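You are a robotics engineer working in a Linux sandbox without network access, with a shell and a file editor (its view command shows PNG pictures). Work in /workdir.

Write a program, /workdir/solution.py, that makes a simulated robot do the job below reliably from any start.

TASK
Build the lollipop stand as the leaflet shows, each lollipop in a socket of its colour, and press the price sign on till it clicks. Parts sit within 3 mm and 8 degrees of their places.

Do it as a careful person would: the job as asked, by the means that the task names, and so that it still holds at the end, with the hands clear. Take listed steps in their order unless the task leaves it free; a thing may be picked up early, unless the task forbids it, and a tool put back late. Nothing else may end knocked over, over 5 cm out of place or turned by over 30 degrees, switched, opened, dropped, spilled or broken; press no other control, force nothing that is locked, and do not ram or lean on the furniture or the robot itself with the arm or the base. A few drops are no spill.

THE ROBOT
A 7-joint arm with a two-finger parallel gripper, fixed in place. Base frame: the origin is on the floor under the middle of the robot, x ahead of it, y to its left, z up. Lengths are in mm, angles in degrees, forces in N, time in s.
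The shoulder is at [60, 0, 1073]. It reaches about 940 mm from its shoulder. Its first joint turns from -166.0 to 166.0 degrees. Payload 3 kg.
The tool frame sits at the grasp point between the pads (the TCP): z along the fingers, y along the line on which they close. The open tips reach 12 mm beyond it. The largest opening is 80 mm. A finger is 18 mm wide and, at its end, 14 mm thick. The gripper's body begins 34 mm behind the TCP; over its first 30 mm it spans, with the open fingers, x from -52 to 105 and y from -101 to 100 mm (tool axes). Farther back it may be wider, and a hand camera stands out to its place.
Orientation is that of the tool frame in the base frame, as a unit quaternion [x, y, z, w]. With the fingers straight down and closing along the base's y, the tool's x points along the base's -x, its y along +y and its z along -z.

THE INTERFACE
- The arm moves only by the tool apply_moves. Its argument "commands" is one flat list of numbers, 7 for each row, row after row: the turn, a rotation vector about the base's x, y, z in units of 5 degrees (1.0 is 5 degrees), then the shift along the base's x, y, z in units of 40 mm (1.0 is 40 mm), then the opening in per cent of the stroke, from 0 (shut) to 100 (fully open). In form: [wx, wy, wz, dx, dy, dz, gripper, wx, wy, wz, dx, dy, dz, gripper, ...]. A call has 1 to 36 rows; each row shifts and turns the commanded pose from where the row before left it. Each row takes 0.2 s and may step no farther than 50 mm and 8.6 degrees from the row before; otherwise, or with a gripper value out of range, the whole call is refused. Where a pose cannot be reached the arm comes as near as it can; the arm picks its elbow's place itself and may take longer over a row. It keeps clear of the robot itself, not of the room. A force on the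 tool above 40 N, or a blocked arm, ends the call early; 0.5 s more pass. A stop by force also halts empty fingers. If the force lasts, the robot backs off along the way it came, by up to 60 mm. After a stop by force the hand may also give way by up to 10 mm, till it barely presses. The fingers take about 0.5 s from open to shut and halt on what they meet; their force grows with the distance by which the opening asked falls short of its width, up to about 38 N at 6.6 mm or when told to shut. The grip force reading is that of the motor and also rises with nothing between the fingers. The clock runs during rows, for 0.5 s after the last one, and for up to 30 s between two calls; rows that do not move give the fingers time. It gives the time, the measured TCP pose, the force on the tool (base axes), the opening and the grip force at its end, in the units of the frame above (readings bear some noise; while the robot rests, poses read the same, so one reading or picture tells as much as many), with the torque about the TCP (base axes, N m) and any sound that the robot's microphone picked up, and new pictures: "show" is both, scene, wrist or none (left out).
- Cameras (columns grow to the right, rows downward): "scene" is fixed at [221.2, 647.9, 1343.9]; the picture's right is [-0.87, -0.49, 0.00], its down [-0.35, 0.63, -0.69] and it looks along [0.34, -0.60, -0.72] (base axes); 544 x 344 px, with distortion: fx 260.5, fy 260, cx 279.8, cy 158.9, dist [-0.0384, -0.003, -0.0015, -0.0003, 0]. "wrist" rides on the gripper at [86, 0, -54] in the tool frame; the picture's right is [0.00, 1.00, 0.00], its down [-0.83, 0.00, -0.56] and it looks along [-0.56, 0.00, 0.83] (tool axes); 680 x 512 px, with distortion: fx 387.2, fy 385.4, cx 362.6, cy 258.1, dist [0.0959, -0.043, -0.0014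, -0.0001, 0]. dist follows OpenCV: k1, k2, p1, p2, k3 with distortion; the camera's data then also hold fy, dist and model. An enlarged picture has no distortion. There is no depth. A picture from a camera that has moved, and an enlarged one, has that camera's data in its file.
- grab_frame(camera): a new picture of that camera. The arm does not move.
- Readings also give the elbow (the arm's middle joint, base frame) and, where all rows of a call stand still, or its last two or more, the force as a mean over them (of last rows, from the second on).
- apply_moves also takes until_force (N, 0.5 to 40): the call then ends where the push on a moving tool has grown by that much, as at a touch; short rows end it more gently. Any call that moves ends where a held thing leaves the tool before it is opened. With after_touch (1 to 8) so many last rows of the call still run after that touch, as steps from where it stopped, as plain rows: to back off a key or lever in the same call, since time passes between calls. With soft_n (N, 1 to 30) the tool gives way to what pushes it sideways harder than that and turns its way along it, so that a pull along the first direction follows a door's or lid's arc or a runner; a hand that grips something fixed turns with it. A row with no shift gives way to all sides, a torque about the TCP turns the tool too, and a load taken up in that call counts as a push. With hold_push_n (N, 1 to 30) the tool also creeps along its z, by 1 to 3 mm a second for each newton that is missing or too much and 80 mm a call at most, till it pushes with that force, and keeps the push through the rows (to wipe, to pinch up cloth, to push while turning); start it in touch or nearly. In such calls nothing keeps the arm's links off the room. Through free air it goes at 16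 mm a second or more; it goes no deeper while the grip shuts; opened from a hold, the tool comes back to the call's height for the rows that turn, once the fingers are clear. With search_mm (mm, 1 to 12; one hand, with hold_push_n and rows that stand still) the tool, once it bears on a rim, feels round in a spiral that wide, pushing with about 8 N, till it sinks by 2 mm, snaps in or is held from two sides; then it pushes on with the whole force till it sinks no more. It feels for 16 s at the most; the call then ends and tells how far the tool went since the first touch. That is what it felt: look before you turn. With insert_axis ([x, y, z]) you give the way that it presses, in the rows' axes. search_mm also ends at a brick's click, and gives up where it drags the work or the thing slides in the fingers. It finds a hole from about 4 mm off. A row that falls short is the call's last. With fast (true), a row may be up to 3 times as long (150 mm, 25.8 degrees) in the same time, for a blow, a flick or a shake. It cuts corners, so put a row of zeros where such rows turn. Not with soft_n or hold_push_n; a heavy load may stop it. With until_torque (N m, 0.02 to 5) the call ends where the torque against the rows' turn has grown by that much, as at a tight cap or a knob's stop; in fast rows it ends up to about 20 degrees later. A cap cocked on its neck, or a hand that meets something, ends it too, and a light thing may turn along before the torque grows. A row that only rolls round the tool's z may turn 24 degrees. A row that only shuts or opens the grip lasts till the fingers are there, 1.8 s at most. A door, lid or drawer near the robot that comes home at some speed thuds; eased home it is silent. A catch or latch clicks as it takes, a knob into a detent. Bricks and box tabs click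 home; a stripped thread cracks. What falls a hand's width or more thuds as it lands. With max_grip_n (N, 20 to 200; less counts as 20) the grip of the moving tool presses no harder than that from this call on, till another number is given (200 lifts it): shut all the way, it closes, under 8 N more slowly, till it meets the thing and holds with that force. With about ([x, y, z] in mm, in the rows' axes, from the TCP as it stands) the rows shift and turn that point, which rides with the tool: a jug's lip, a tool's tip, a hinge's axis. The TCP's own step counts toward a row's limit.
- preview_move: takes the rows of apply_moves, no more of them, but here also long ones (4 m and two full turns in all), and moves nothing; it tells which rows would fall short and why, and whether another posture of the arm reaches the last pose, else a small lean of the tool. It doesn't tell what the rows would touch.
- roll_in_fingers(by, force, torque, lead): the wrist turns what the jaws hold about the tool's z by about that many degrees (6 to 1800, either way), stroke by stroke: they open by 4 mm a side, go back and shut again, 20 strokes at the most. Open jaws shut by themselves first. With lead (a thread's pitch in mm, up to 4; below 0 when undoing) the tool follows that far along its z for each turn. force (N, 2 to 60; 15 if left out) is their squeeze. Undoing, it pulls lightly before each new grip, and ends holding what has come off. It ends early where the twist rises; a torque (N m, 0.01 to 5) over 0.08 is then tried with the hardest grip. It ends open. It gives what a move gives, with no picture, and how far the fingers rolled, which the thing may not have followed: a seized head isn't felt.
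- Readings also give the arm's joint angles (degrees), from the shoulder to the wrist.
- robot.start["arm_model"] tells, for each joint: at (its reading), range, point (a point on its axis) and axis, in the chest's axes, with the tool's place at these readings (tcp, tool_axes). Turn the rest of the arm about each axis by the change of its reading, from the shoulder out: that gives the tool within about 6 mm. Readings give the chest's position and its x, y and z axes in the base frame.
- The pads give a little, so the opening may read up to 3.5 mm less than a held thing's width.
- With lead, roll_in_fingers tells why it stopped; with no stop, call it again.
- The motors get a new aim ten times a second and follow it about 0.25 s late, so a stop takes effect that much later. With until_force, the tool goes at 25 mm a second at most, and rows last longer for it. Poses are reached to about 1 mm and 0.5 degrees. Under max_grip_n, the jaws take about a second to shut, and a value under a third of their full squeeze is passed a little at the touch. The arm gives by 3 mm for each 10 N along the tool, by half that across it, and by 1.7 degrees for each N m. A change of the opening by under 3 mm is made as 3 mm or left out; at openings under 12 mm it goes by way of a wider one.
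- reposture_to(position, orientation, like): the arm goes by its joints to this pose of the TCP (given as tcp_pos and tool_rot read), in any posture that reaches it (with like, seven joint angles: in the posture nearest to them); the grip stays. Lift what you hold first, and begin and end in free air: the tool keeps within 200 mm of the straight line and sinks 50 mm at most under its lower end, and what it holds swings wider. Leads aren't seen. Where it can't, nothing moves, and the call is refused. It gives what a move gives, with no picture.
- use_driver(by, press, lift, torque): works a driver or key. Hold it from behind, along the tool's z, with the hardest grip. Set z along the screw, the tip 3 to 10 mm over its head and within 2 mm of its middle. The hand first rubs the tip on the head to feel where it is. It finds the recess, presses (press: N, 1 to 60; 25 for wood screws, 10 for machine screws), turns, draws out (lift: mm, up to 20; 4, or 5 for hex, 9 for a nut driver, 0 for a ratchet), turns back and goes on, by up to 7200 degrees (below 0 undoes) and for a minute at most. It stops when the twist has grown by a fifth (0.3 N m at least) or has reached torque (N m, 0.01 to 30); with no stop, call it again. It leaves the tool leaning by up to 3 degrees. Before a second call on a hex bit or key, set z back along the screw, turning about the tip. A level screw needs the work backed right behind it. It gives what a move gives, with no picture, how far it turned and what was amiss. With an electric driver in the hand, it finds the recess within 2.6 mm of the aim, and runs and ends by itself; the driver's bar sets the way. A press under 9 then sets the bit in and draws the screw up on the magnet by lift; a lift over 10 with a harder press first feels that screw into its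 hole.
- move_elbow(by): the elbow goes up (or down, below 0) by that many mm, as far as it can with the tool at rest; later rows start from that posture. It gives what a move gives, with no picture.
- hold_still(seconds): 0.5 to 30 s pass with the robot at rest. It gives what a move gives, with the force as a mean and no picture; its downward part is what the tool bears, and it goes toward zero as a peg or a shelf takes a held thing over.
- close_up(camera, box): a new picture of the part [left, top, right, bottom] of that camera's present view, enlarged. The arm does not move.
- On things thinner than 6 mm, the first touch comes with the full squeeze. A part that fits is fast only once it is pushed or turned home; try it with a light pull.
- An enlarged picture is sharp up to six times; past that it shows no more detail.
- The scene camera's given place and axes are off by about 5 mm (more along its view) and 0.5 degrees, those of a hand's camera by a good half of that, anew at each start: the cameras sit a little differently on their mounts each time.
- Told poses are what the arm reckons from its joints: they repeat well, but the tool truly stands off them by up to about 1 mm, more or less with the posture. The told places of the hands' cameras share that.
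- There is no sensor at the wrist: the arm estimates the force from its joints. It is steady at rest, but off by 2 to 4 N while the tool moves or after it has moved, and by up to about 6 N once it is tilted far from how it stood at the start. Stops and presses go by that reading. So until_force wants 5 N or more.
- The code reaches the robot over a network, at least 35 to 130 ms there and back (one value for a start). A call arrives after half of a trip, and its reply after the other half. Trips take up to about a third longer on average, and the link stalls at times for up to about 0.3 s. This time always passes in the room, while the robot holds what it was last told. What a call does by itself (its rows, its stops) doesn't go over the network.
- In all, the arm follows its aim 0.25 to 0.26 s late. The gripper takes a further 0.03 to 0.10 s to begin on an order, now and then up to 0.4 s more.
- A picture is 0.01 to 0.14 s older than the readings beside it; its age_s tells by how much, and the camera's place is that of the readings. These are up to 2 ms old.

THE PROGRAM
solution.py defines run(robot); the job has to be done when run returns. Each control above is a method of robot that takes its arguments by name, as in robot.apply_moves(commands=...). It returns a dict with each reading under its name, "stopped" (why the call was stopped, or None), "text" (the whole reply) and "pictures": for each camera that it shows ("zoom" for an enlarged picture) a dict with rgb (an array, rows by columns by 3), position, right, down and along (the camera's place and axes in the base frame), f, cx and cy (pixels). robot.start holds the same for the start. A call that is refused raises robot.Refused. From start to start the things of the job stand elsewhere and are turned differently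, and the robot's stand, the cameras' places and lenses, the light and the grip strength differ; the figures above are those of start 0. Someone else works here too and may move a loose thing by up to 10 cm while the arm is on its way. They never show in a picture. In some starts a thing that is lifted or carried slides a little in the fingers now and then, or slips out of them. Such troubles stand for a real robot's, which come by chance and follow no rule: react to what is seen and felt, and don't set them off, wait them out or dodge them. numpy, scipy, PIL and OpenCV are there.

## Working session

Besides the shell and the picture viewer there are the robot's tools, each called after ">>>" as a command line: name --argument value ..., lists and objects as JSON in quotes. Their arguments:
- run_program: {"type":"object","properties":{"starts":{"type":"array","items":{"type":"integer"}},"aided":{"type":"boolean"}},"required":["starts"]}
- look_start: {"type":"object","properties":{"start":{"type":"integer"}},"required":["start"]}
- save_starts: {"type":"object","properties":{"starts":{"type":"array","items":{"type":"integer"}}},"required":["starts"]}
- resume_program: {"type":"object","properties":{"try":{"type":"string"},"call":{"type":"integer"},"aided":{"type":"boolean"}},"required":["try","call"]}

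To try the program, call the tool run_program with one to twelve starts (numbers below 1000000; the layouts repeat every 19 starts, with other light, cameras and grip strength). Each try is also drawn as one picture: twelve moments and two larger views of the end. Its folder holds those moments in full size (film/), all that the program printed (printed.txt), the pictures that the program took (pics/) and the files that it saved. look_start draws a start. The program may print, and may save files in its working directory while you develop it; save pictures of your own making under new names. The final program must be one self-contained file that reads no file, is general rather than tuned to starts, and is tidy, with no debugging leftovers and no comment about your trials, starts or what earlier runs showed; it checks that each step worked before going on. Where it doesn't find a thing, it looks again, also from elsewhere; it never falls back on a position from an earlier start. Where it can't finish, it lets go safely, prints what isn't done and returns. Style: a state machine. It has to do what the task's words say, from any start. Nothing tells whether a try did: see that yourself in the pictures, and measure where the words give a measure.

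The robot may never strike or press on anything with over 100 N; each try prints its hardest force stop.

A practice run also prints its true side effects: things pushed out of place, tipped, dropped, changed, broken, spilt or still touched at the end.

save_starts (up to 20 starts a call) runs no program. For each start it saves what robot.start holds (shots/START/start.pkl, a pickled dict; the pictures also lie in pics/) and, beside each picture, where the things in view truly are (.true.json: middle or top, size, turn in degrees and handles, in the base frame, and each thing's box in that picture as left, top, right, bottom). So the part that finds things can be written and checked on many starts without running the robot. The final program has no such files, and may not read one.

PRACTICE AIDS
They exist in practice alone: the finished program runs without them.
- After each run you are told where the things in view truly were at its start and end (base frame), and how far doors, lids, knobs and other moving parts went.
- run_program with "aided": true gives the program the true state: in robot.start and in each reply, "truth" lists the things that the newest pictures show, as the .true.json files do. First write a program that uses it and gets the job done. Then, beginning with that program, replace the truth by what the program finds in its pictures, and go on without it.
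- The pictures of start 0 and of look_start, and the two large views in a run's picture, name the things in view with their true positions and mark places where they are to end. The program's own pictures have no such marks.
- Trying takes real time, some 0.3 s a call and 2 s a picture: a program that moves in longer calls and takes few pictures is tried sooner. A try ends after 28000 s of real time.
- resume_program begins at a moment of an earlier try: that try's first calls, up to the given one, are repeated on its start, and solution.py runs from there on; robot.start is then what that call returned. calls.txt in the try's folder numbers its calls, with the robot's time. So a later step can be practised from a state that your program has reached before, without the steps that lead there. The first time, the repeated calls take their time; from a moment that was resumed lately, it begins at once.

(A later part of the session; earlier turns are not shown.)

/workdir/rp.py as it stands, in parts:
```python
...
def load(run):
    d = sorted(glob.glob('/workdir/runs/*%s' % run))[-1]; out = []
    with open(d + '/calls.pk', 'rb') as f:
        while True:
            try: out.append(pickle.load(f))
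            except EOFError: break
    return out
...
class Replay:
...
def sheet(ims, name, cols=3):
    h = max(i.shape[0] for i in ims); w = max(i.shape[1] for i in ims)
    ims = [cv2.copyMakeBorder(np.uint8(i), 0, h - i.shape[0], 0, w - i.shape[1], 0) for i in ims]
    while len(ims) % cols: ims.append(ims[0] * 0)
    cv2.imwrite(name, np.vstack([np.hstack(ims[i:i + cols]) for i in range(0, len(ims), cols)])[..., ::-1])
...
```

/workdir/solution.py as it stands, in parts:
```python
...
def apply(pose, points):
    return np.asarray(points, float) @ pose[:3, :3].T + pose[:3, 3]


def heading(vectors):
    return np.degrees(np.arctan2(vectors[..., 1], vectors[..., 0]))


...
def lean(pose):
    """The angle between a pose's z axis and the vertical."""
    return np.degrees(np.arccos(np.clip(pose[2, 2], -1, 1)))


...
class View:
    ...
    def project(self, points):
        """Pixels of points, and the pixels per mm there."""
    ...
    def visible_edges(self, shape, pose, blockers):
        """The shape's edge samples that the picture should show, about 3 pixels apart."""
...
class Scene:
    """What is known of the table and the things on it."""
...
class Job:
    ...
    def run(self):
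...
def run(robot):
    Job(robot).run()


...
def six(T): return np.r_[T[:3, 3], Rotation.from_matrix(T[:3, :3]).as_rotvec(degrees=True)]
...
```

>>> run_program --starts '[24,25,26,27,28,29,30,31]'

```text
start 24: the program ran to its end; ended at 607 s after 397 calls; force stops 0; side effects: none; picture: runs/017_start24/film.png
truly, at the start (base frame, mm): lollipop stand foot middle [727.0, 307.0, 843.0], turned 122.0 degrees; large socket wheel middle [902.0, 83.0, 757.0], turned -57.0 degrees; square spacer middle [721.0, 24.0, 762.0], turned 41.0 degrees; small socket wheel middle [842.0, -113.0, 757.0], turned 167.0 degrees; strawberry lollipop middle [567.0, 395.0, 790.0], turned 141.0 degrees; apple lollipop middle [533.0, 272.0, 790.0], turned 141.0 degrees; strawberry lollipop middle [563.0, 472.0, 790.0], turned 141.0 degrees; apple lollipop middle [531.0, 349.0, 790.0], turned 141.0 degrees; strawberry lollipop middle [454.0, 337.0, 790.0], turned 141.0 degrees; apple lollipop middle [642.0, 407.0, 790.0], turned 141.0 degrees; strawberry lollipop middle [571.0, 319.0, 790.0], turned 141.0 degrees; apple lollipop middle [527.0, 429.0, 790.0], turned 141.0 degrees; mango lollipop middle [492.0, 305.0, 790.0], turned 141.0 degrees; mango lollipop middle [604.0, 440.0, 790.0], turned 141.0 degrees; mango lollipop middle [490.0, 382.0, 790.0], turned 141.0 degrees; mango lollipop middle [608.0, 362.0, 790.0], turned 141.0 degrees
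truly, at the end (base frame, mm): lollipop stand foot middle [683.0, 265.0, 843.0], turned 122.0 degrees; large socket wheel middle [683.0, 265.0, 779.0], turned 32.0 degrees; square spacer middle [683.0, 265.0, 819.0], turned 32.0 degrees; small socket wheel middle [683.0, 265.0, 859.0], turned -148.0 degrees; strawberry lollipop middle [646.0, 325.0, 811.0], turned 37.0 degrees; apple lollipop middle [755.0, 250.0, 811.0], turned 154.0 degrees; strawberry lollipop middle [620.0, 227.0, 811.0], turned 51.0 degrees; apple lollipop middle [701.0, 335.0, 811.0], turned -94.0 degrees; strawberry lollipop middle [745.0, 303.0, 811.0], turned 108.0 degrees; apple lollipop middle [614.0, 282.0, 811.0], turned 64.0 degrees; strawberry lollipop middle [721.0, 206.0, 811.0], turned -161.0 degrees; apple lollipop middle [667.0, 194.0, 811.0], turned 96.0 degrees; mango lollipop middle [717.0, 286.0, 891.0], turned 161.0 degrees; mango lollipop middle [663.0, 297.0, 891.0], turned 7.0 degrees; mango lollipop middle [703.0, 231.0, 891.0], turned -173.0 degrees; mango lollipop middle [652.0, 244.0, 891.0], turned -144.0 degrees
The stand is built and its sign has clicked.
setbacks 0 real 668 cpu 61

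start 25: the program ran to its end; ended at 642 s after 433 calls; force stops 0; side effects: none; picture: runs/017_start25/film.png
truly, at the start (base frame, mm): lollipop stand foot middle [357.0, 641.0, 843.0], turned 85.0 degrees; large socket wheel middle [591.0, 697.0, 757.0], turned -30.0 degrees; square spacer middle [339.0, 782.0, 762.0], turned 156.0 degrees; small socket wheel middle [757.0, 522.0, 757.0], turned 171.0 degrees; strawberry lollipop middle [194.0, 668.0, 790.0], turned 179.0 degrees; apple lollipop middle [243.0, 550.0, 790.0], turned 179.0 degrees; strawberry lollipop middle [143.0, 726.0, 790.0], turned 179.0 degrees; apple lollipop middle [193.0, 609.0, 790.0], turned 179.0 degrees; strawberry lollipop middle [141.0, 552.0, 790.0], turned 179.0 degrees; apple lollipop middle [245.0, 724.0, 790.0], turned 179.0 degrees; strawberry lollipop middle [244.0, 611.0, 790.0], turned 179.0 degrees; apple lollipop middle [141.0, 670.0, 790.0], turned 179.0 degrees; mango lollipop middle [191.0, 551.0, 790.0], turned 179.0 degrees; mango lollipop middle [195.0, 725.0, 790.0], turned 179.0 degrees; mango lollipop middle [141.0, 610.0, 790.0], turned 179.0 degrees; mango lollipop middle [246.0, 667.0, 790.0], turned 179.0 degrees
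truly, at the end (base frame, mm): lollipop stand foot middle [384.0, 588.0, 843.0], turned 85.0 degrees; large socket wheel middle [384.0, 588.0, 779.0], turned 84.0 degrees; small socket wheel middle [384.0, 588.0, 859.0], turned -95.0 degrees; strawberry lollipop middle [314.0, 596.0, 811.0], turned -98.0 degrees; apple lollipop middle [442.0, 634.0, 811.0], turned -144.0 degrees; strawberry lollipop middle [379.0, 518.0, 811.0], turned 83.0 degrees; apple lollipop middle [340.0, 645.0, 811.0], turned -143.0 degrees; apple lollipop middle [329.0, 541.0, 811.0], turned 109.0 degrees; strawberry lollipop middle [458.0, 582.0, 811.0], turned -81.0 degrees; apple lollipop middle [431.0, 534.0, 811.0], turned 127.0 degrees; mango lollipop middle [380.0, 552.0, 891.0], turned 158.0 degrees; mango lollipop middle [422.0, 587.0, 891.0], turned -110.0 degrees; mango lollipop middle [344.0, 591.0, 891.0], turned 100.0 degrees; price sign middle [384.0, 588.0, 968.0], turned 177.0 degrees; lollipop block middle [192.0, 638.0, 752.0], turned -1.0 degrees
Setback in INSPECT: the red lollipop isn't in its place
Can't go on: no room or reach for the red lollipop
Not done: mount the red lollipop, press the sign on
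setbacks 1 real 703 cpu 72

start 26: the program ran to its end; ended at 629 s after 406 calls; force stops 0; side effects: none; picture: runs/017_start26/film.png
truly, at the start (base frame, mm): lollipop stand foot middle [393.0, 704.0, 843.0], turned 14.0 degrees; large socket wheel middle [593.0, 671.0, 757.0], turned -8.0 degrees; square spacer middle [500.0, 513.0, 762.0], turned 84.0 degrees; small socket wheel middle [721.0, 484.0, 757.0], turned 2.0 degrees; strawberry lollipop middle [148.0, 618.0, 790.0], turned -174.0 degrees; apple lollipop middle [210.0, 507.0, 790.0], turned -174.0 degrees; strawberry lollipop middle [90.0, 670.0, 790.0], turned -174.0 degrees; apple lollipop middle [153.0, 560.0, 790.0], turned -174.0 degrees; strawberry lollipop middle [107.0, 498.0, 790.0], turned -174.0 degrees; apple lollipop middle [192.0, 680.0, 790.0], turned -174.0 degrees; strawberry lollipop middle [204.0, 567.0, 790.0], turned -174.0 degrees; apple lollipop middle [95.0, 615.0, 790.0], turned -174.0 degrees; mango lollipop middle [158.0, 502.0, 790.0], turned -174.0 degrees; mango lollipop middle [142.0, 676.0, 790.0], turned -174.0 degrees; mango lollipop middle [102.0, 556.0, 790.0], turned -174.0 degrees; mango lollipop middle [199.0, 623.0, 790.0], turned -174.0 degrees
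truly, at the end (base frame, mm): lollipop stand foot middle [323.0, 623.0, 843.0], turned 14.0 degrees; large socket wheel middle [323.0, 623.0, 779.0], turned 15.0 degrees; small socket wheel middle [323.0, 624.0, 859.0], turned 14.0 degrees; strawberry lollipop middle [253.0, 605.0, 811.0], turned 110.0 degrees; apple lollipop middle [359.0, 687.0, 811.0], turned -111.0 degrees; strawberry lollipop middle [343.0, 554.0, 811.0], turned 93.0 degrees; apple lollipop middle [260.0, 661.0, 811.0], turned -25.0 degrees; strawberry lollipop middle [305.0, 695.0, 811.0], turned -176.0 degrees; apple lollipop middle [286.0, 560.0, 811.0], turned 123.0 degrees; strawberry lollipop middle [393.0, 643.0, 811.0], turned -67.0 degrees; mango lollipop middle [314.0, 663.0, 891.0], turned 151.0 degrees; mango lollipop middle [332.0, 585.0, 891.0], turned 167.0 degrees; mango lollipop middle [359.0, 635.0, 891.0], turned 111.0 degrees; mango lollipop middle [286.0, 616.0, 891.0], turned -161.0 degrees; price sign middle [323.0, 623.0, 968.0], turned -166.0 degrees; lollipop block middle [149.0, 589.0, 752.0], turned 6.0 degrees
Setback in PICK: the fingers missed the spacer
The stand is built and its sign has clicked.
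setbacks 1 real 667 cpu 65

start 27: the program ran to its end; ended at 576 s after 396 calls; force stops 0; side effects: none; picture: runs/017_start27/film.png
truly, at the start (base frame, mm): lollipop stand foot middle [652.0, 341.0, 843.0], turned -98.0 degrees; large socket wheel middle [910.0, 161.0, 757.0], turned -107.0 degrees; square spacer middle [552.0, 197.0, 762.0], turned 118.0 degrees; small socket wheel middle [751.0, 5.0, 757.0], turned -124.0 degrees; strawberry lollipop middle [473.0, 444.0, 790.0], turned 148.0 degrees; apple lollipop middle [453.0, 318.0, 790.0], turned 148.0 degrees; strawberry lollipop middle [459.0, 520.0, 790.0], turned 148.0 degrees; apple lollipop middle [442.0, 394.0, 790.0], turned 148.0 degrees; strawberry lollipop middle [367.0, 373.0, 790.0], turned 148.0 degrees; apple lollipop middle [546.0, 465.0, 790.0], turned 148.0 degrees; strawberry lollipop middle [486.0, 369.0, 790.0], turned 148.0 degrees; apple lollipop middle [429.0, 473.0, 790.0], turned 148.0 degrees; mango lollipop middle [409.0, 346.0, 790.0], turned 148.0 degrees; mango lollipop middle [504.0, 493.0, 790.0], turned 148.0 degrees; mango lollipop middle [398.0, 422.0, 790.0], turned 148.0 degrees; mango lollipop middle [517.0, 416.0, 790.0], turned 148.0 degrees
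truly, at the end (base frame, mm): lollipop stand foot middle [636.0, 360.0, 843.0], turned -98.0 degrees; large socket wheel middle [636.0, 360.0, 779.0], turned -8.0 degrees; square spacer middle [637.0, 361.0, 819.0], turned 172.0 degrees; small socket wheel middle [637.0, 361.0, 859.0], turned -98.0 degrees; strawberry lollipop middle [626.0, 291.0, 811.0], turned 76.0 degrees; apple lollipop middle [695.0, 402.0, 811.0], turned 112.0 degrees; strawberry lollipop middle [567.0, 372.0, 811.0], turned -177.0 degrees; apple lollipop middle [681.0, 302.0, 811.0], turned 123.0 degrees; strawberry lollipop middle [709.0, 350.0, 811.0], turned 167.0 degrees; apple lollipop middle [577.0, 317.0, 811.0], turned 46.0 degrees; strawberry lollipop middle [649.0, 431.0, 811.0], turned -113.0 degrees; apple lollipop middle [595.0, 418.0, 811.0], turned -147.0 degrees; mango lollipop middle [675.0, 357.0, 891.0], turned 96.0 degrees; mango lollipop middle [601.0, 366.0, 891.0], turned 46.0 degrees; mango lollipop middle [642.0, 400.0, 891.0], turned -175.0 degrees; mango lollipop middle [631.0, 325.0, 891.0], turned -148.0 degrees
The stand is built and its sign has clicked.
setbacks 0 real 627 cpu 64

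start 28: the program ran to its end; ended at 563 s after 383 calls; force stops 0; side effects: none; picture: runs/017_start28/film.png
truly, at the start (base frame, mm): lollipop stand foot middle [618.0, 129.0, 843.0], turned 145.0 degrees; large socket wheel middle [889.0, -15.0, 757.0], turned -134.0 degrees; square spacer middle [744.0, 32.0, 762.0], turned -117.0 degrees; small socket wheel middle [799.0, -173.0, 757.0], turned 170.0 degrees; strawberry lollipop middle [538.0, 317.0, 790.0], turned 131.0 degrees; apple lollipop middle [483.0, 202.0, 790.0], turned 131.0 degrees; strawberry lollipop middle [547.0, 394.0, 790.0], turned 131.0 degrees; apple lollipop middle [494.0, 278.0, 790.0], turned 131.0 degrees; strawberry lollipop middle [416.0, 279.0, 790.0], turned 131.0 degrees; apple lollipop middle [614.0, 317.0, 790.0], turned 131.0 degrees; strawberry lollipop middle [529.0, 242.0, 790.0], turned 131.0 degrees; apple lollipop middle [504.0, 358.0, 790.0], turned 131.0 degrees; mango lollipop middle [449.0, 241.0, 790.0], turned 131.0 degrees; mango lollipop middle [581.0, 355.0, 790.0], turned 131.0 degrees; mango lollipop middle [460.0, 318.0, 790.0], turned 131.0 degrees; mango lollipop middle [572.0, 278.0, 790.0], turned 131.0 degrees
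truly, at the end (base frame, mm): lollipop stand foot middle [619.0, 129.0, 843.0], turned 145.0 degrees; large socket wheel middle [619.0, 129.0, 779.0], turned -35.0 degrees; small socket wheel middle [619.0, 129.0, 859.0], turned -125.0 degrees; strawberry lollipop middle [560.0, 172.0, 811.0], turned 49.0 degrees; apple lollipop middle [688.0, 140.0, 811.0], turned 94.0 degrees; strawberry lollipop middle [579.0, 71.0, 811.0], turned 49.0 degrees; apple lollipop middle [608.0, 200.0, 811.0], turned -176.0 degrees; strawberry lollipop middle [662.0, 188.0, 811.0], turned 139.0 degrees; apple lollipop middle [546.0, 116.0, 811.0], turned 78.0 degrees; strawberry lollipop middle [678.0, 86.0, 811.0], turned 139.0 degrees; apple lollipop middle [631.0, 60.0, 811.0], turned 112.0 degrees; mango lollipop middle [643.0, 161.0, 891.0], turned 69.0 degrees; mango lollipop middle [598.0, 99.0, 891.0], turned 124.0 degrees; mango lollipop middle [651.0, 108.0, 891.0], turned -173.0 degrees; mango lollipop middle [589.0, 152.0, 891.0], turned 140.0 degrees; price sign middle [619.0, 129.0, 968.0], turned -126.0 degrees
The stand is built and its sign has clicked.
setbacks 0 real 612 cpu 63

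start 29: the program ran to its end; ended at 604 s after 402 calls; force stops 0; side effects: none; picture: runs/017_start29/film.png
truly, at the start (base frame, mm): lollipop stand foot middle [591.0, 446.0, 843.0], turned 130.0 degrees; large socket wheel middle [845.0, 368.0, 757.0], turned 79.0 degrees; square spacer middle [839.0, 202.0, 762.0], turned 155.0 degrees; small socket wheel middle [722.0, 223.0, 757.0], turned 77.0 degrees; strawberry lollipop middle [383.0, 487.0, 790.0], turned 179.0 degrees; apple lollipop middle [431.0, 369.0, 790.0], turned 179.0 degrees; strawberry lollipop middle [332.0, 546.0, 790.0], turned 179.0 degrees; apple lollipop middle [382.0, 429.0, 790.0], turned 179.0 degrees; strawberry lollipop middle [329.0, 372.0, 790.0], turned 179.0 degrees; apple lollipop middle [435.0, 543.0, 790.0], turned 179.0 degrees; strawberry lollipop middle [433.0, 430.0, 790.0], turned 179.0 degrees; apple lollipop middle [330.0, 490.0, 790.0], turned 179.0 degrees; mango lollipop middle [379.0, 370.0, 790.0], turned 179.0 degrees; mango lollipop middle [384.0, 545.0, 790.0], turned 179.0 degrees; mango lollipop middle [330.0, 430.0, 790.0], turned 179.0 degrees; mango lollipop middle [435.0, 486.0, 790.0], turned 179.0 degrees
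truly, at the end (base frame, mm): lollipop stand foot middle [591.0, 446.0, 843.0], turned 130.0 degrees; large socket wheel middle [591.0, 446.0, 779.0], turned -140.0 degrees; small socket wheel middle [591.0, 446.0, 859.0], turned 130.0 degrees; strawberry lollipop middle [648.0, 491.0, 811.0], turned 128.0 degrees; strawberry lollipop middle [534.0, 399.0, 811.0], turned 98.0 degrees; apple lollipop middle [599.0, 516.0, 811.0], turned 171.0 degrees; strawberry lollipop middle [545.0, 503.0, 811.0], turned -142.0 degrees; apple lollipop middle [521.0, 453.0, 811.0], turned -98.0 degrees; strawberry lollipop middle [639.0, 392.0, 811.0], turned -171.0 degrees; apple lollipop middle [587.0, 374.0, 811.0], turned 130.0 degrees; mango lollipop middle [623.0, 471.0, 891.0], turned 175.0 degrees; mango lollipop middle [563.0, 423.0, 891.0], turned 128.0 degrees; mango lollipop middle [617.0, 417.0, 891.0], turned -125.0 degrees; mango lollipop middle [569.0, 477.0, 891.0], turned -6.0 degrees; price sign middle [591.0, 446.0, 968.0], turned -140.0 degrees; lollipop block middle [381.0, 458.0, 752.0], turned -1.0 degrees
Setback in CARRY: it found no way there; nothing moved
Setback in INSPECT: the yellow lollipop isn't in its place
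Can't go on: no room or reach for the yellow lollipop
Not done: mount the yellow lollipop, press the sign on
setbacks 2 real 644 cpu 72

start 30: the program ran to its end; ended at 556 s after 375 calls; force stops 0; side effects: none; picture: runs/017_start30/film.png
truly, at the start (base frame, mm): lollipop stand foot middle [379.0, 516.0, 843.0], turned -141.0 degrees; large socket wheel middle [637.0, 570.0, 757.0], turned 34.0 degrees; square spacer middle [499.0, 396.0, 762.0], turned 137.0 degrees; small socket wheel middle [639.0, 341.0, 757.0], turned -48.0 degrees; strawberry lollipop middle [176.0, 638.0, 790.0], turned 170.0 degrees; apple lollipop middle [206.0, 514.0, 790.0], turned 170.0 degrees; strawberry lollipop middle [135.0, 704.0, 790.0], turned 170.0 degrees; apple lollipop middle [166.0, 581.0, 790.0], turned 170.0 degrees; strawberry lollipop middle [105.0, 533.0, 790.0], turned 170.0 degrees; apple lollipop middle [236.0, 686.0, 790.0], turned 170.0 degrees; strawberry lollipop middle [217.0, 574.0, 790.0], turned 170.0 degrees; apple lollipop middle [124.0, 649.0, 790.0], turned 170.0 degrees; mango lollipop middle [154.0, 523.0, 790.0], turned 170.0 degrees; mango lollipop middle [186.0, 695.0, 790.0], turned 170.0 degrees; mango lollipop middle [115.0, 590.0, 790.0], turned 170.0 degrees; mango lollipop middle [228.0, 629.0, 790.0], turned 170.0 degrees
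truly, at the end (base frame, mm): lollipop stand foot middle [379.0, 516.0, 843.0], turned -141.0 degrees; large socket wheel middle [379.0, 516.0, 779.0], turned 39.0 degrees; small socket wheel middle [379.0, 516.0, 859.0], turned 39.0 degrees; strawberry lollipop middle [425.0, 461.0, 811.0], turned 135.0 degrees; apple lollipop middle [386.0, 589.0, 811.0], turned -89.0 degrees; strawberry lollipop middle [322.0, 470.0, 811.0], turned 42.0 degrees; apple lollipop middle [452.0, 509.0, 811.0], turned -91.0 degrees; strawberry lollipop middle [434.0, 563.0, 811.0], turned 117.0 degrees; apple lollipop middle [372.0, 446.0, 811.0], turned 70.0 degrees; strawberry lollipop middle [333.0, 574.0, 811.0], turned 146.0 degrees; apple lollipop middle [307.0, 526.0, 811.0], turned -75.0 degrees; mango lollipop middle [409.0, 541.0, 891.0], turned 133.0 degrees; mango lollipop middle [350.0, 493.0, 891.0], turned 113.0 degrees; mango lollipop middle [356.0, 547.0, 891.0], turned -153.0 degrees; mango lollipop middle [404.0, 486.0, 891.0], turned 163.0 degrees; price sign middle [379.0, 516.0, 968.0], turned -141.0 degrees
Setback in PICK: the hand fell short of its aim (stopped in row 19: the force on the tool changed by as much as was asked; the commanded pose now lies on the row's line, as far along as the tool got)
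The stand is built and its sign has clicked.
setbacks 1 real 608 cpu 62

start 31: the program ran to its end; ended at 155 s after 128 calls; force stops 0; side effects: lolly wheel big is still touched; picture: runs/017_start31/film.png
truly, at the start (base frame, mm): lollipop stand foot middle [282.0, 649.0, 843.0], turned -76.0 degrees; large socket wheel middle [505.0, 653.0, 757.0], turned 6.0 degrees; square spacer middle [375.0, 540.0, 762.0], turned -19.0 degrees; small socket wheel middle [588.0, 446.0, 757.0], turned 24.0 degrees; strawberry lollipop middle [89.0, 488.0, 790.0], turned 179.0 degrees; apple lollipop middle [138.0, 371.0, 790.0], turned 179.0 degrees; strawberry lollipop middle [37.0, 546.0, 790.0], turned 180.0 degrees; apple lollipop middle [88.0, 430.0, 790.0], turned 180.0 degrees; strawberry lollipop middle [36.0, 373.0, 790.0], turned 179.0 degrees; apple lollipop middle [140.0, 545.0, 790.0], turned 179.0 degrees; strawberry lollipop middle [139.0, 431.0, 790.0], turned 179.0 degrees; apple lollipop middle [36.0, 490.0, 790.0], turned 179.0 degrees; mango lollipop middle [86.0, 371.0, 790.0], turned 179.0 degrees; mango lollipop middle [89.0, 546.0, 790.0], turned 180.0 degrees; mango lollipop middle [36.0, 431.0, 790.0], turned 179.0 degrees; mango lollipop middle [141.0, 488.0, 790.0], turned 179.0 degrees
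truly, at the end (base frame, mm): lollipop stand foot middle [240.0, 639.0, 944.0], turned -75.0 degrees; large socket wheel middle [275.0, 646.0, 1025.0], turned -74.0 degrees; square spacer middle [375.0, 540.0, 762.0], turned -19.0 degrees; small socket wheel middle [588.0, 446.0, 757.0], turned 24.0 degrees; strawberry lollipop middle [89.0, 488.0, 790.0], turned 179.0 degrees; apple lollipop middle [138.0, 371.0, 790.0], turned 179.0 degrees; strawberry lollipop middle [37.0, 546.0, 790.0], turned 180.0 degrees; apple lollipop middle [88.0, 430.0, 790.0], turned 180.0 degrees; strawberry lollipop middle [36.0, 373.0, 790.0], turned 179.0 degrees; apple lollipop middle [139.0, 544.0, 790.0], turned -178.0 degrees; strawberry lollipop middle [139.0, 431.0, 790.0], turned 179.0 degrees; apple lollipop middle [36.0, 490.0, 790.0], turned 179.0 degrees; mango lollipop middle [86.0, 371.0, 790.0], turned 179.0 degrees; mango lollipop middle [89.0, 546.0, 790.0], turned 180.0 degrees; mango lollipop middle [36.0, 431.0, 790.0], turned 179.0 degrees; mango lollipop middle [141.0, 488.0, 790.0], turned 179.0 degrees
Setback in PLACE: the large wheel can't be made out in the fingers
Setback in PLACE: the foot isn't where it was
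Setback in CARRY: it found no way there; nothing moved
Setback in CARRY: it found no way there; nothing moved
Setback in CARRY: it found no way there; nothing moved
Setback in RECOVER: it found no way there; nothing moved
Setback in RECOVER: it found no way there; nothing moved
Setback in RECOVER: it found no way there; nothing moved
Setback in RECOVER: it found no way there; nothing moved
Setback in RECOVER: it found no way there; nothing moved
Setback in RECOVER: it found no way there; nothing moved
Setback in RECOVER: it found no way there; nothing moved
Setback in RECOVER: it found no way there; nothing moved
Setback in RECOVER: it found no way there; nothing moved
Setback in RECOVER: it found no way there; nothing moved
Setback in RECOVER: it found no way there; nothing moved
Setback in RECOVER: it found no way there; nothing moved
Setback in RECOVER: it found no way there; nothing moved
Setback in RECOVER: it found no way there; nothing moved
Setback in RECOVER: it found no way there; nothing moved
Setback in RECOVER: it found no way there; nothing moved
Setback in RECOVER: it found no way there; nothing moved
Setback in RECOVER: it found no way there; nothing moved
Setback in RECOVER: it found no way there; nothing moved
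Setback in RECOVER: it found no way there; nothing moved
Setback in RECOVER: it found no way there; nothing moved
Setback in RECOVER: it found no way there; nothing moved
Setback in RECOVER: it found no way there; nothing moved
Setback in RECOVER: it found no way there; nothing moved
Setback in RECOVER: it found no way there; nothing moved
Setback in RECOVER: it found no way there; nothing moved
Can't go on: too many setbacks
Setback in GIVE_UP: it found no way there; nothing moved
Not done: mount the large wheel, mount the red lollipop, mount the green lollipop, mount the red lollipop, mount the green lollipop, mount the red lollipop, mount the green lollipop, mount the red lollipop, mount the green lollipop, mount the spacer, mount the small wheel, mount the yellow lollipop, mount the yellow lollipop, mount the yellow lollipop, mount the yellow lollipop, mount the price sign, press the sign on
setbacks 32 real 229 cpu 43
```

```bash
cd /workdir && grep -A62 -m1 '== PICK' runs/017_start31/log.txt | cut -c1-200; python lg.py start24 start25 start26 start27 start28 start29 start30 | cut -c1-220
```

```text
== PICK cpu 24 ('large wheel', 'cost 1.5', 'slot')
 #25 repos 0 t=50.7 513.1 582.1 1069.9 F -1.1 -0.6 -0.7 w 80.0 q 51 30 -1 78 10 64 -50  
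 #26 grab_frame
    refresh foot s0.88 n167 at 282.3 650.1 738.6 d 0.1 0.7 -1.6 -0.1 -0.3 0.4
 #27 apply 6 t=53.7 513.3 581.4 855.4 F 0.7 1.0 0.5 w 33.6 q 49 44 2 88 11 40 -53  
 #28 grab_frame
    refit large wheel s0.83 n511 at 505.2 653.0 740.2 d 0.0 -0.0 0.0 -0.0 -0.0 -0.0
 #29 apply 1 t=55.0 513.3 581.4 855.5 F 0.7 1.0 0.4 w 33.6 q 49 44 2 88 11 40 -53  
 #30 apply 19 t=59.5 512.9 581.7 763.0 F -0.1 0.3 1.0 w 33.6 q 49 55 3 84 11 34 -54  
 #31 apply 2 t=60.7 512.8 581.6 762.9 F 0.1 0.7 0.8 w 14.1 q 49 55 3 84 11 34 -54  
 #32 apply 4 t=62.1 512.3 581.2 792.5 F -0.9 0.8 -2.1 w 14.1 q 50 51 2 86 12 36 -54  
 #33 apply 7 t=64.1 513.2 581.1 1070.5 F -0.5 0.3 -1.7 w 14.1 q 50 30 1 79 9 63 -49  
== CARRY cpu 24 
 #34 repos 0 t=66.1 300.2 580.6 1070.5 F 0.2 0.2 -2.2 w 14.1 q 65 9 1 109 8 53 -43  
 #35 grab_frame
    refit_grip large wheel s0.78 n289 at 282.2 649.5 1047.0 d 0.3 0.0 -0.2 -0.1 0.1 -0.1
    refit_grip large wheel s0.77 n293 at 282.2 649.5 1047.0 d 0.3 0.0 -0.2 -0.1 0.1 -0.1
    refresh foot s0.83 n175 at 282.6 650.1 737.9 d 0.3 0.0 -0.7 -0.1 -0.0 0.3
== PLACE cpu 25 
 #36 apply 2 t=67.6 301.3 581.4 1006.3 F -1.3 1.3 -1.1 w 14.1 q 64 13 2 114 9 44 -44  
 #37 grab_frame
    refit_grip large wheel s0.76 n294 at 283.3 650.5 983.2 d -0.0 -0.0 0.0 -0.0 0.0 -0.0
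    refit_grip large wheel s0.76 n293 at 283.3 650.5 983.2 d -0.0 -0.0 0.0 -0.0 0.0 -0.1
    refit foot s0.78 n314 at 282.5 650.2 737.9 d -0.2 0.1 0.0 -0.0 0.0 0.2
 #38 apply 1 t=68.9 301.1 581.4 971.4 F -0.4 1.1 -1.9 w 14.1 q 64 16 3 115 10 40 -45  
 #39 apply 26 t=71.2 300.5 580.9 958.5 F -0.8 1.0 -1.1 w 14.1 q 64 17 3 116 10 38 -45 stopped in row 8: the force on the tool changed by as much as was asked; the commanded pose now lies on the row's 
 #40 apply 2 t=72.2 300.1 581.7 1005.9 F -0.1 1.5 -1.6 w 14.1 q 63 13 3 114 9 44 -44  
 #41 grab_frame
    refit_grip large wheel s0.58 n292 at 280.9 650.9 986.8 d 0.1 -0.3 -0.4 -2.0 -2.6 0.2
    refit_grip large wheel s0.64 n295 at 281.2 651.5 991.2 d 0.5 -0.0 -0.7 -0.3 -6.0 -0.0
    refit foot s0.79 n318 at 282.5 650.0 738.0 d 0.1 -0.2 0.1 -0.0 0.0 0.2
 #42 apply 2 t=73.6 300.4 582.2 1005.7 F -1.1 2.0 -2.3 w 14.1 q 65 15 2 110 3 50 -40  
 #43 grab_frame
    refit_grip large wheel s0.81 n292 at 282.2 650.9 985.7 d 0.2 -0.0 0.3 0.3 -2.0 -0.1
    refit_grip large wheel s0.81 n294 at 282.2 650.9 985.7 d 0.2 -0.0 0.3 0.2 -1.9 -0.1
    refit foot s0.79 n291 at 282.5 650.1 738.0 d -0.0 0.0 -0.0 -0.0 0.0 0.2
 #44 apply 1 t=74.8 301.2 582.3 971.3 F -0.4 -0.5 -1.2 w 14.1 q 65 18 2 110 2 48 -39  
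 #45 apply 26 t=78.8 300.2 582.7 918.9 F -0.3 -0.9 1.4 w 14.1 q 64 23 3 112 2 42 -39 stopped in row 12: the force on the tool changed by as much as was asked; the commanded pose now lies on the row's 
 #46 apply 16 t=80.0 300.4 582.7 919.3 F -0.6 1.8 0.3 w 14.1 q 64 23 3 111 1 42 -39 stopped in row 2: the force on the tool changed by as much as was asked; the commanded pose now lies on the row's li
 #47 apply 3 t=81.3 302.5 580.7 1004.9 F -1.3 0.7 -1.4 w 14.1 q 63 16 4 108 1 54 -38  
 #48 grab_frame
    refit_grip large wheel s0.23 n296 at 284.4 650.2 985.5 d 0.1 -0.2 0.1 0.0 -2.8 0.1
    refit_grip large wheel s0.21 n277 at 282.8 651.9 988.1 d -1.1 -0.2 0.4 -0.5 -5.1 -0.6
!! Setback the large wheel can't be made out in the fingers
== RECOVER cpu 26 
 #49 apply 2 t=82.7 302.2 580.7 1068.9 F -0.4 0.0 -2.1 w 14.1 q 63 13 5 103 1 62 -38  
== CARRY cpu 26 
 #50 repos 0 t=86.1 214.1 631.3 1070.3 F -0.3 0.3 -2.1 w 14.1 q 76 17 1 97 -4 65 64  
 #51 grab_frame
    refit_grip large wheel s0.24 n289 at 284.6 650.9 1053.6 d -0.3 -0.2 0.7 0.4 -4.6 0.2
    refit_grip large wheel s0.81 n180 at 281.0 649.9 1090.4 d 2.4 -0.0 -0.3 0.1 -32.7 0.5
    refresh foot s0.86 n169 at 283.8 649.6 737.5 d 1.3 -0.4 -0.5 -0.0 0.1 0.5
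== PLACE cpu 26 
 #52 apply 7 t=88.5 218.4 631.4 1003.8 F -1.1 -0.1 -2.2 w 14.1 q 64 33 6 82 20 84 49  
 #53 grab_frame
    refit_grip large wheel s0.86 n175 at 284.7 650.7 983.3 d 0.2 0.0 -0.1 -0.1 0.0 -0.3
    refit_grip large wheel s0.86 n177 at 284.7 650.7 983.3 d 0.2 0.0 -0.1 -0.1 0.0 -0.3
    refit foot s0.85 n115 at 283.5 649.3 737.5 d -0.4 -0.3 0.0 0.0 -0.0 -0.0
 #54 apply 1 t=89.7 216.7 631.0 968.5 F 0.1 0.8 -1.2 w 14.1 q 66 34 4 84 21 80 48  
 #55 apply 26 t=93.0 216.7 631.2 930.0 F -1.6 0.4 -1.4 w 14.1 q 66 36 4 86 21 76 47 stopped in row 10: the force on the tool changed by as much as was asked; the commanded pose now lies on the row's l
 #56 apply 17 t=94.2 216.7 631.4 929.8 F -2.1 -1.6 0.6 w 14.1 q 66 36 4 86 21 75 46 stopped in row 2: the force on the tool changed by as much as was asked; the commanded pose now lies on the row's li
 #57 apply 2 t=95.3 218.3 631.3 1001.9 F 0.7 1.6 -2.1 w 14.1 q 65 33 5 82 20 84 49  
 #58 grab_frame
##### /workdir/runs/017_start24
#24 ('foot', 'cost 0.4', 'table')
#58 ('price sign', 'cost 6.0', 'table')
#239 PICK     refresh price sign s0.87 n271 at 779.9 152.9 759.1 d 1.9 4.7 -2.3 -0.1 -0.2 -0.0
#246 CARRY     refresh price sign s0.83 n209 at 778.5 147.1 759.1 d -1.4 -5.8 -0.0 -0.0 -0.0 1.1
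#281 PLACE ('small wheel', 'cost 8.5', 'slot') stops 3
##### /workdir/runs/017_start25
#45 ('spacer', 'cost 7.4', 'table')
#62 ('price sign', 'cost 6.4', 'table')
#79 ('foot', 'cost 0.1', 'table')
#105 CARRY     refit_grip green lollipop s0.62 n133 at 432.4 635.3 1067.3 d -8.1 -0.3 2.7 1.0 -12.0 1.4
#275 ('small wheel', 'cost 9.2', 'slot')
#327 CARRY     refit_grip yellow lollipop s0.61 n137 at 413.6 587.8 1066.3 d -8.7 -0.9 3.6 -2.0 -11.4 0.3
#329 PLACE     refit_grip yellow lollipop s0.57 n139 at 418.0 586.8 944.4 d -8.9 -0.3 3.9 0.7 -9.9 -0.7
#403 PLACE ('price sign', 'cost 7.4', 'slot') stops 2
#415 INSPECT     seated red lollipop s0.07 n14 at 452.0 579.7 840.6 d -0.1 0.6 -0.0 -0.0 0.0 0.0
#415 INSPECT     seated green lollipop s0.90 n34 at 341.6 645.3 842.6 d 2.6 5.7 3.4 -0.0 0.0 0.1
#415 INSPECT     seated yellow lollipop s0.18 n15 at 417.9 584.2 921.4 d 0.0 0.5 0.1 -0.0 0.0 -0.0
#417 INSPECT     seated red lollipop s0.19 n33 at 451.8 581.0 841.9 d -0.3 1.9 1.3 -0.0 -0.0 -0.0
#417 INSPECT     seated yellow lollipop s0.24 n40 at 421.1 582.5 920.8 d 3.3 -1.2 -0.5 0.0 -0.0 -0.1
#419 INSPECT     seated red lollipop s0.30 n29 at 452.0 580.4 841.5 d -0.1 1.3 0.9 0.0 -0.0 0.1
#421 INSPECT     seated red lollipop s0.29 n10 at 452.2 579.5 840.7 d 0.1 0.4 0.0 -0.0 0.0 0.0
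#423 INSPECT     seated red lollipop s0.10 n39 at 450.8 579.3 841.0 d -1.2 0.2 0.4 0.0 -0.0 -0.0
#425 INSPECT     seated red lollipop s0.06 n14 at 452.1 579.1 840.7 d 0.0 0.0 0.0 0.0 -0.0 -0.0
#427 INSPECT     seated red lollipop s0.19 n34 at 451.3 580.2 841.7 d -0.8 1.1 1.1 -0.0 -0.0 0.0
#429 INSPECT     seated red lollipop s0.22 n29 at 451.9 580.5 841.5 d -0.2 1.4 0.9 -0.0 -0.0 -0.0
#429 INSPECT ('price sign', 'cost 7.4', 'slot') !! Setback the red lollipop isn't in its place
#431 SEARCH
#433 CHOOSE ('price sign', 'cost 7.4', 'slot') !! Impasse no room or reach for the red lollipop
#433 GIVE_UP
##### /workdir/runs/017_start26
#24 ('foot', 'cost 0.7', 'table')
#60 ('price sign', 'cost 4.4', 'table')
#148 CARRY     refit_grip green lollipop s0.59 n132 at 254.5 658.2 1067.8 d -7.8 -0.6 2.4 -1.9 -12.1 0.4
#244 PICK ('spacer', 'cost 1.0', 'slot') !! Setback the fingers missed the spacer
#248 PICK     refresh spacer s0.10 n60 at 499.9 515.6 740.4 d -1.1 2.5 -0.0 -0.0 -0.0 0.4
#400 INSPECT     seated green lollipop s0.81 n37 at 261.1 662.9 841.5 d -1.8 5.7 1.3 -0.0 0.0 0.0
#400 INSPECT     seated green lollipop s0.11 n14 at 357.4 682.9 839.6 d -0.4 -0.8 -0.8 0.0 -0.0 -0.0
##### /workdir/runs/017_start27
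#45 ('foot', 'cost 0.2', 'table')
#60 ('price sign', 'cost 9.6', 'table')
#392 INSPECT     seated green lollipop s0.13 n10 at 692.8 401.8 840.8 d 0.7 -0.1 0.2 -0.0 0.0 0.0
##### /workdir/runs/017_start28
#43 ('price sign', 'cost 2.2', 'table')
#264 PLACE ('small wheel', 'cost 7.3', 'slot') stops 2
#377 INSPECT     seated red lollipop s0.95 n38 at 560.7 173.3 838.1 d 0.9 6.2 -2.5 -0.0 0.0 0.1
#379 INSPECT     seated green lollipop s0.86 n39 at 632.3 61.6 839.3 d -0.8 6.5 -1.0 -0.0 0.0 0.2
##### /workdir/runs/017_start29
#45 ('price sign', 'cost 5.5', 'table')
#353 CARRY ('price sign', 'cost 7.5', 'slot') !! Refused it found no way there; nothing moved
#378 INSPECT     seated red lollipop s0.92 n34 at 545.9 504.4 839.3 d -1.3 5.7 -0.7 -0.0 0.0 0.1
#378 INSPECT     seated yellow lollipop s0.33 n43 at 564.4 475.5 920.1 d -0.2 1.3 0.2 0.0 -0.0 -0.1
#378 INSPECT     seated yellow lollipop s0.34 n23 at 619.5 467.7 919.8 d 1.0 0.8 1.7 0.0 0.0 0.0
#380 INSPECT     seated yellow lollipop s0.37 n24 at 620.4 467.8 920.2 d 1.9 0.9 2.1 0.0 -0.0 -0.0
#384 INSPECT     seated yellow lollipop s0.23 n37 at 617.7 470.2 915.6 d -0.7 3.3 -2.6 -0.0 -0.0 -0.0
#386 INSPECT     seated yellow lollipop s0.20 n43 at 620.5 466.7 917.4 d 2.0 -0.2 -0.7 0.0 -0.0 0.0
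#388 INSPECT     seated yellow lollipop s0.28 n32 at 618.1 467.9 917.9 d -0.4 1.0 -0.2 -0.0 -0.0 -0.0
#390 INSPECT     seated yellow lollipop s0.32 n40 at 619.8 467.3 918.6 d 1.3 0.4 0.5 0.0 -0.0 -0.0
#392 INSPECT     seated yellow lollipop s0.17 n13 at 618.1 465.9 917.2 d -0.4 -1.0 -0.9 0.0 -0.0 -0.0
#392 INSPECT ('price sign', 'cost 7.5', 'slot') !! Setback the yellow lollipop isn't in its place
#394 SEARCH
#402 CHOOSE ('price sign', 'cost 7.5', 'slot') !! Impasse no room or reach for the yellow lollipop
#402 GIVE_UP
##### /workdir/runs/017_start30
#232 PICK ('small wheel', 'cost 5.7', 'slot') !! Setback the hand fell short of its aim (stopped in row 19: the force on the tool changed by as much as was asked; the commanded pose now lies on the row's line, as far alo
#236 PICK     refresh small wheel s0.12 n164 at 642.0 343.4 740.0 d 2.8 1.9 0.0 -0.0 0.0 -0.7
#288 CARRY     refit_grip yellow lollipop s0.61 n142 at 348.9 548.8 1068.2 d -6.7 -0.0 1.6 -1.3 -10.5 -0.1
#290 PLACE     refit_grip yellow lollipop s0.65 n140 at 351.1 548.1 944.0 d -9.2 -0.1 3.8 -0.2 -10.6 1.7
#369 INSPECT     seated red lollipop s0.74 n36 at 332.2 575.0 840.7 d -1.1 5.7 1.5 -0.0 0.0 0.1
#369 INSPECT     seated green lollipop s0.86 n37 at 373.7 445.9 841.1 d 5.3 4.6 1.2 0.0 0.0 0.1
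```

View /workdir/runs/017_start31/film.png

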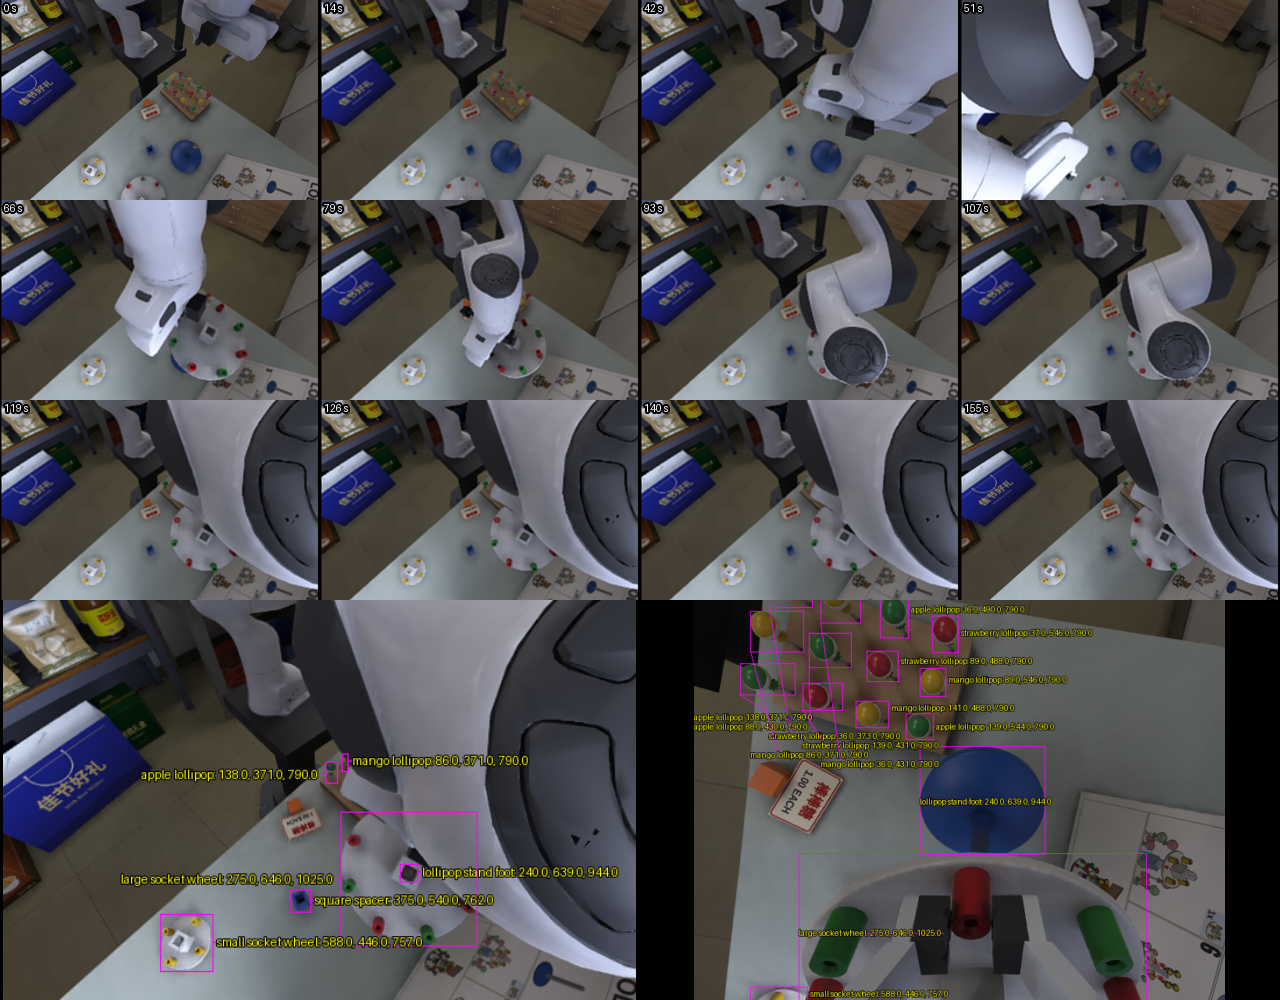

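```bash
cd /workdir && cat >> rp.py <<'E'
def module(run):
    import importlib.util
    d = sorted(glob.glob('/workdir/runs/*%s' % run))[-1]; os.chdir('/workdir/tmp')
    spec = importlib.util.spec_from_file_location('sol', d + '/solution.py'); m = importlib.util.module_from_spec(spec); spec.loader.exec_module(m); return m
def job_at(run, n, hook=None):
    m = module(run); calls = load(run); R = Replay(calls, n)
    if hook: hook(m, R)
    import io, contextlib
    try: m.run(R)
    except End: pass
    return m, m.JOB, calls
def overlay(m, view, items, crop=None, zoom=1):
    im = np.uint8(np.clip(view.rgb * min(2.0, 200 / np.percentile(view.rgb, 97)), 0, 255)); x0 = y0 = 0
    if crop: x0, y0, x1, y1 = crop; im = im[y0:y1, x0:x1]
    im = cv2.resize(im, None, fx=zoom, fy=zoom, interpolation=cv2.INTER_CUBIC)
    for shape, pose in items:
        idx = view.visible_edges(shape, pose, [])[0]
        for p in view.project(m.apply(pose, shape.points[idx]))[0]:
            cv2.circle(im, tuple(np.int32(np.rint((p - (x0, y0) + 0.5) * zoom - 0.5))), 1, (255, 0, 255), -1)
    return im
E
cat > t17.py <<'E'
import rp, numpy as np
ims = []
def hook(m, R):
    f = m.Scene.refit
    def g(self, thing, views, *a):
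        r = f(self, thing, views, *a)
        if R.n > 20:
            print(R.n, thing.kind.name, thing.pose[:3, 3].round(1), 'yaw %.1f lean %.1f' % (m.heading(thing.pose[:, 0]), m.lean(thing.pose)))
            h = m.JOB.arm.held
            if h:
                print('   held', h.pose[:3, 3].round(1), 'yaw %.1f lean %.1f' % (m.heading(h.pose[:, 0]), m.lean(h.pose)))
                ims.append(rp.overlay(m, views[0], [(h.kind.shape, h.pose), (thing.kind.shape, thing.pose)]))
        return r
    m.Scene.refit = g
m, job, calls = rp.job_at('start31', 56, hook)
print(m.six(m.inv(m.NOMINAL_MOUNT) @ job.arm.mount))
rp.sheet(ims, '/workdir/tmp/v.png', 2)
E
python t17.py; head -36 runs/017_start31/log.txt | cut -c1-130
```

```text
23 foot [282.7 649.8 738.6] yaw 0.1 lean 0.4
28 large wheel [505.2 653.  740.2] yaw -173.9 lean 0.2
37 foot [282.5 650.2 737.9] yaw 15.2 lean 0.4
   held [283.3 650.5 983.2] yaw -165.3 lean 0.4
41 foot [282.5 650.  738. ] yaw 15.4 lean 0.4
   held [281.2 651.5 991.2] yaw -164.7 lean 5.7
43 foot [282.5 650.1 738. ] yaw 15.6 lean 0.4
   held [282.2 650.9 985.7] yaw -164.7 lean 2.1
Setback in PLACE: the large wheel can't be made out in the fingers
53 foot [283.5 649.3 737.5] yaw 16.1 lean 0.4
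   held [284.7 650.7 983.3] yaw 106.0 lean 0.1
[ 1.86929069 -1.29534699 -0.96922414  0.13552294 -0.04258317  0.126065  ]
== CALIBRATE cpu 1 
 #1 apply 2 t=1.0 115.0 518.3 1152.9 F -0.6 0.0 0.3 w 80.0 q 76 -7 8 115 1 73 83  
 #2 repos 0 t=3.8 442.8 320.8 1162.7 F 0.2 2.0 -0.6 w 80.0 q 39 6 1 95 0 104 0  
 #3 close_up
 #4 close_up
== SURVEY cpu 2 
 #5 repos 0 t=7.7 -51.4 415.2 1209.9 F 0.9 1.3 -0.9 w 80.0 q 102 -19 3 117 1 89 -1  
 #6 grab_frame
 #7 repos 0 t=9.6 171.6 414.9 1210.0 F -0.7 0.3 -0.9 w 80.0 q 73 -19 2 117 0 89 -1  
 #8 grab_frame
 #9 repos 0 t=11.6 364.8 303.3 1209.8 F 0.5 1.5 0.6 w 80.0 q 44 -19 0 117 0 89 -0  
 #10 grab_frame
 #11 repos 0 t=14.2 475.0 112.5 1209.7 F -0.1 1.0 -1.3 w 80.0 q 15 -19 0 117 0 89 -0  
 #12 grab_frame
 #13 repos 0 t=16.0 474.7 -110.6 1210.1 F 0.6 1.1 -0.8 w 80.0 q -15 -19 -0 117 0 89 0  
 #14 grab_frame
 #15 repos 0 t=35.5 298.5 382.0 1210.0 F -0.4 0.0 -2.2 w 80.0 q 55 -30 1 134 6 59 -17  
 #16 grab_frame
 #17 repos 0 t=37.3 107.0 447.6 1210.1 F -0.2 0.7 0.4 w 80.0 q 83 -30 2 134 -4 60 15  
 #18 grab_frame
== STUDY cpu 20 
 #19 repos 0 t=41.8 256.3 633.5 1070.3 F 0.1 0.3 -0.3 w 80.0 q 73 20 0 91 -0 69 42  
 #20 grab_frame
    refit foot s0.86 n165 at 282.6 649.4 739.1 d -0.8 -0.3 -1.0 0.0 -0.0 -0.1
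 #21 close_up
 #22 repos 0 t=45.2 295.5 619.4 1070.1 F 0.0 0.7 -0.4 w 80.0 q 68 20 1 91 -0 69 -42  
 #23 grab_frame
    refit foot s0.86 n166 at 282.7 649.8 738.6 d 0.2 0.4 -0.5 0.1 -0.0 -0.3
 #24 close_up
    settle_stand  s0.86 n331 at 282.8 649.6 738.4 d 0.1 -0.2 -0.2 0.0 0.0 0.0
    settle_stand  s0.78 n1483 at 282.2 649.4 740.3 d -0.6 -0.2 1.8 -0.0 -0.0 -0.0
== CHOOSE cpu 23 
== PICK cpu 24 ('large wheel', 'cost 1.5', 'slot')
 #25 repos 0 t=50.7 513.1 582.1 1069.9 F -1.1 -0.6 -0.7 w 80.0 q 51 30 -1 78 10 64 -50  
 #26 grab_frame
    refresh foot s0.88 n167 at 282.3 650.1 738.6 d 0.1 0.7 -1.6 -0.1 -0.3 0.4
```

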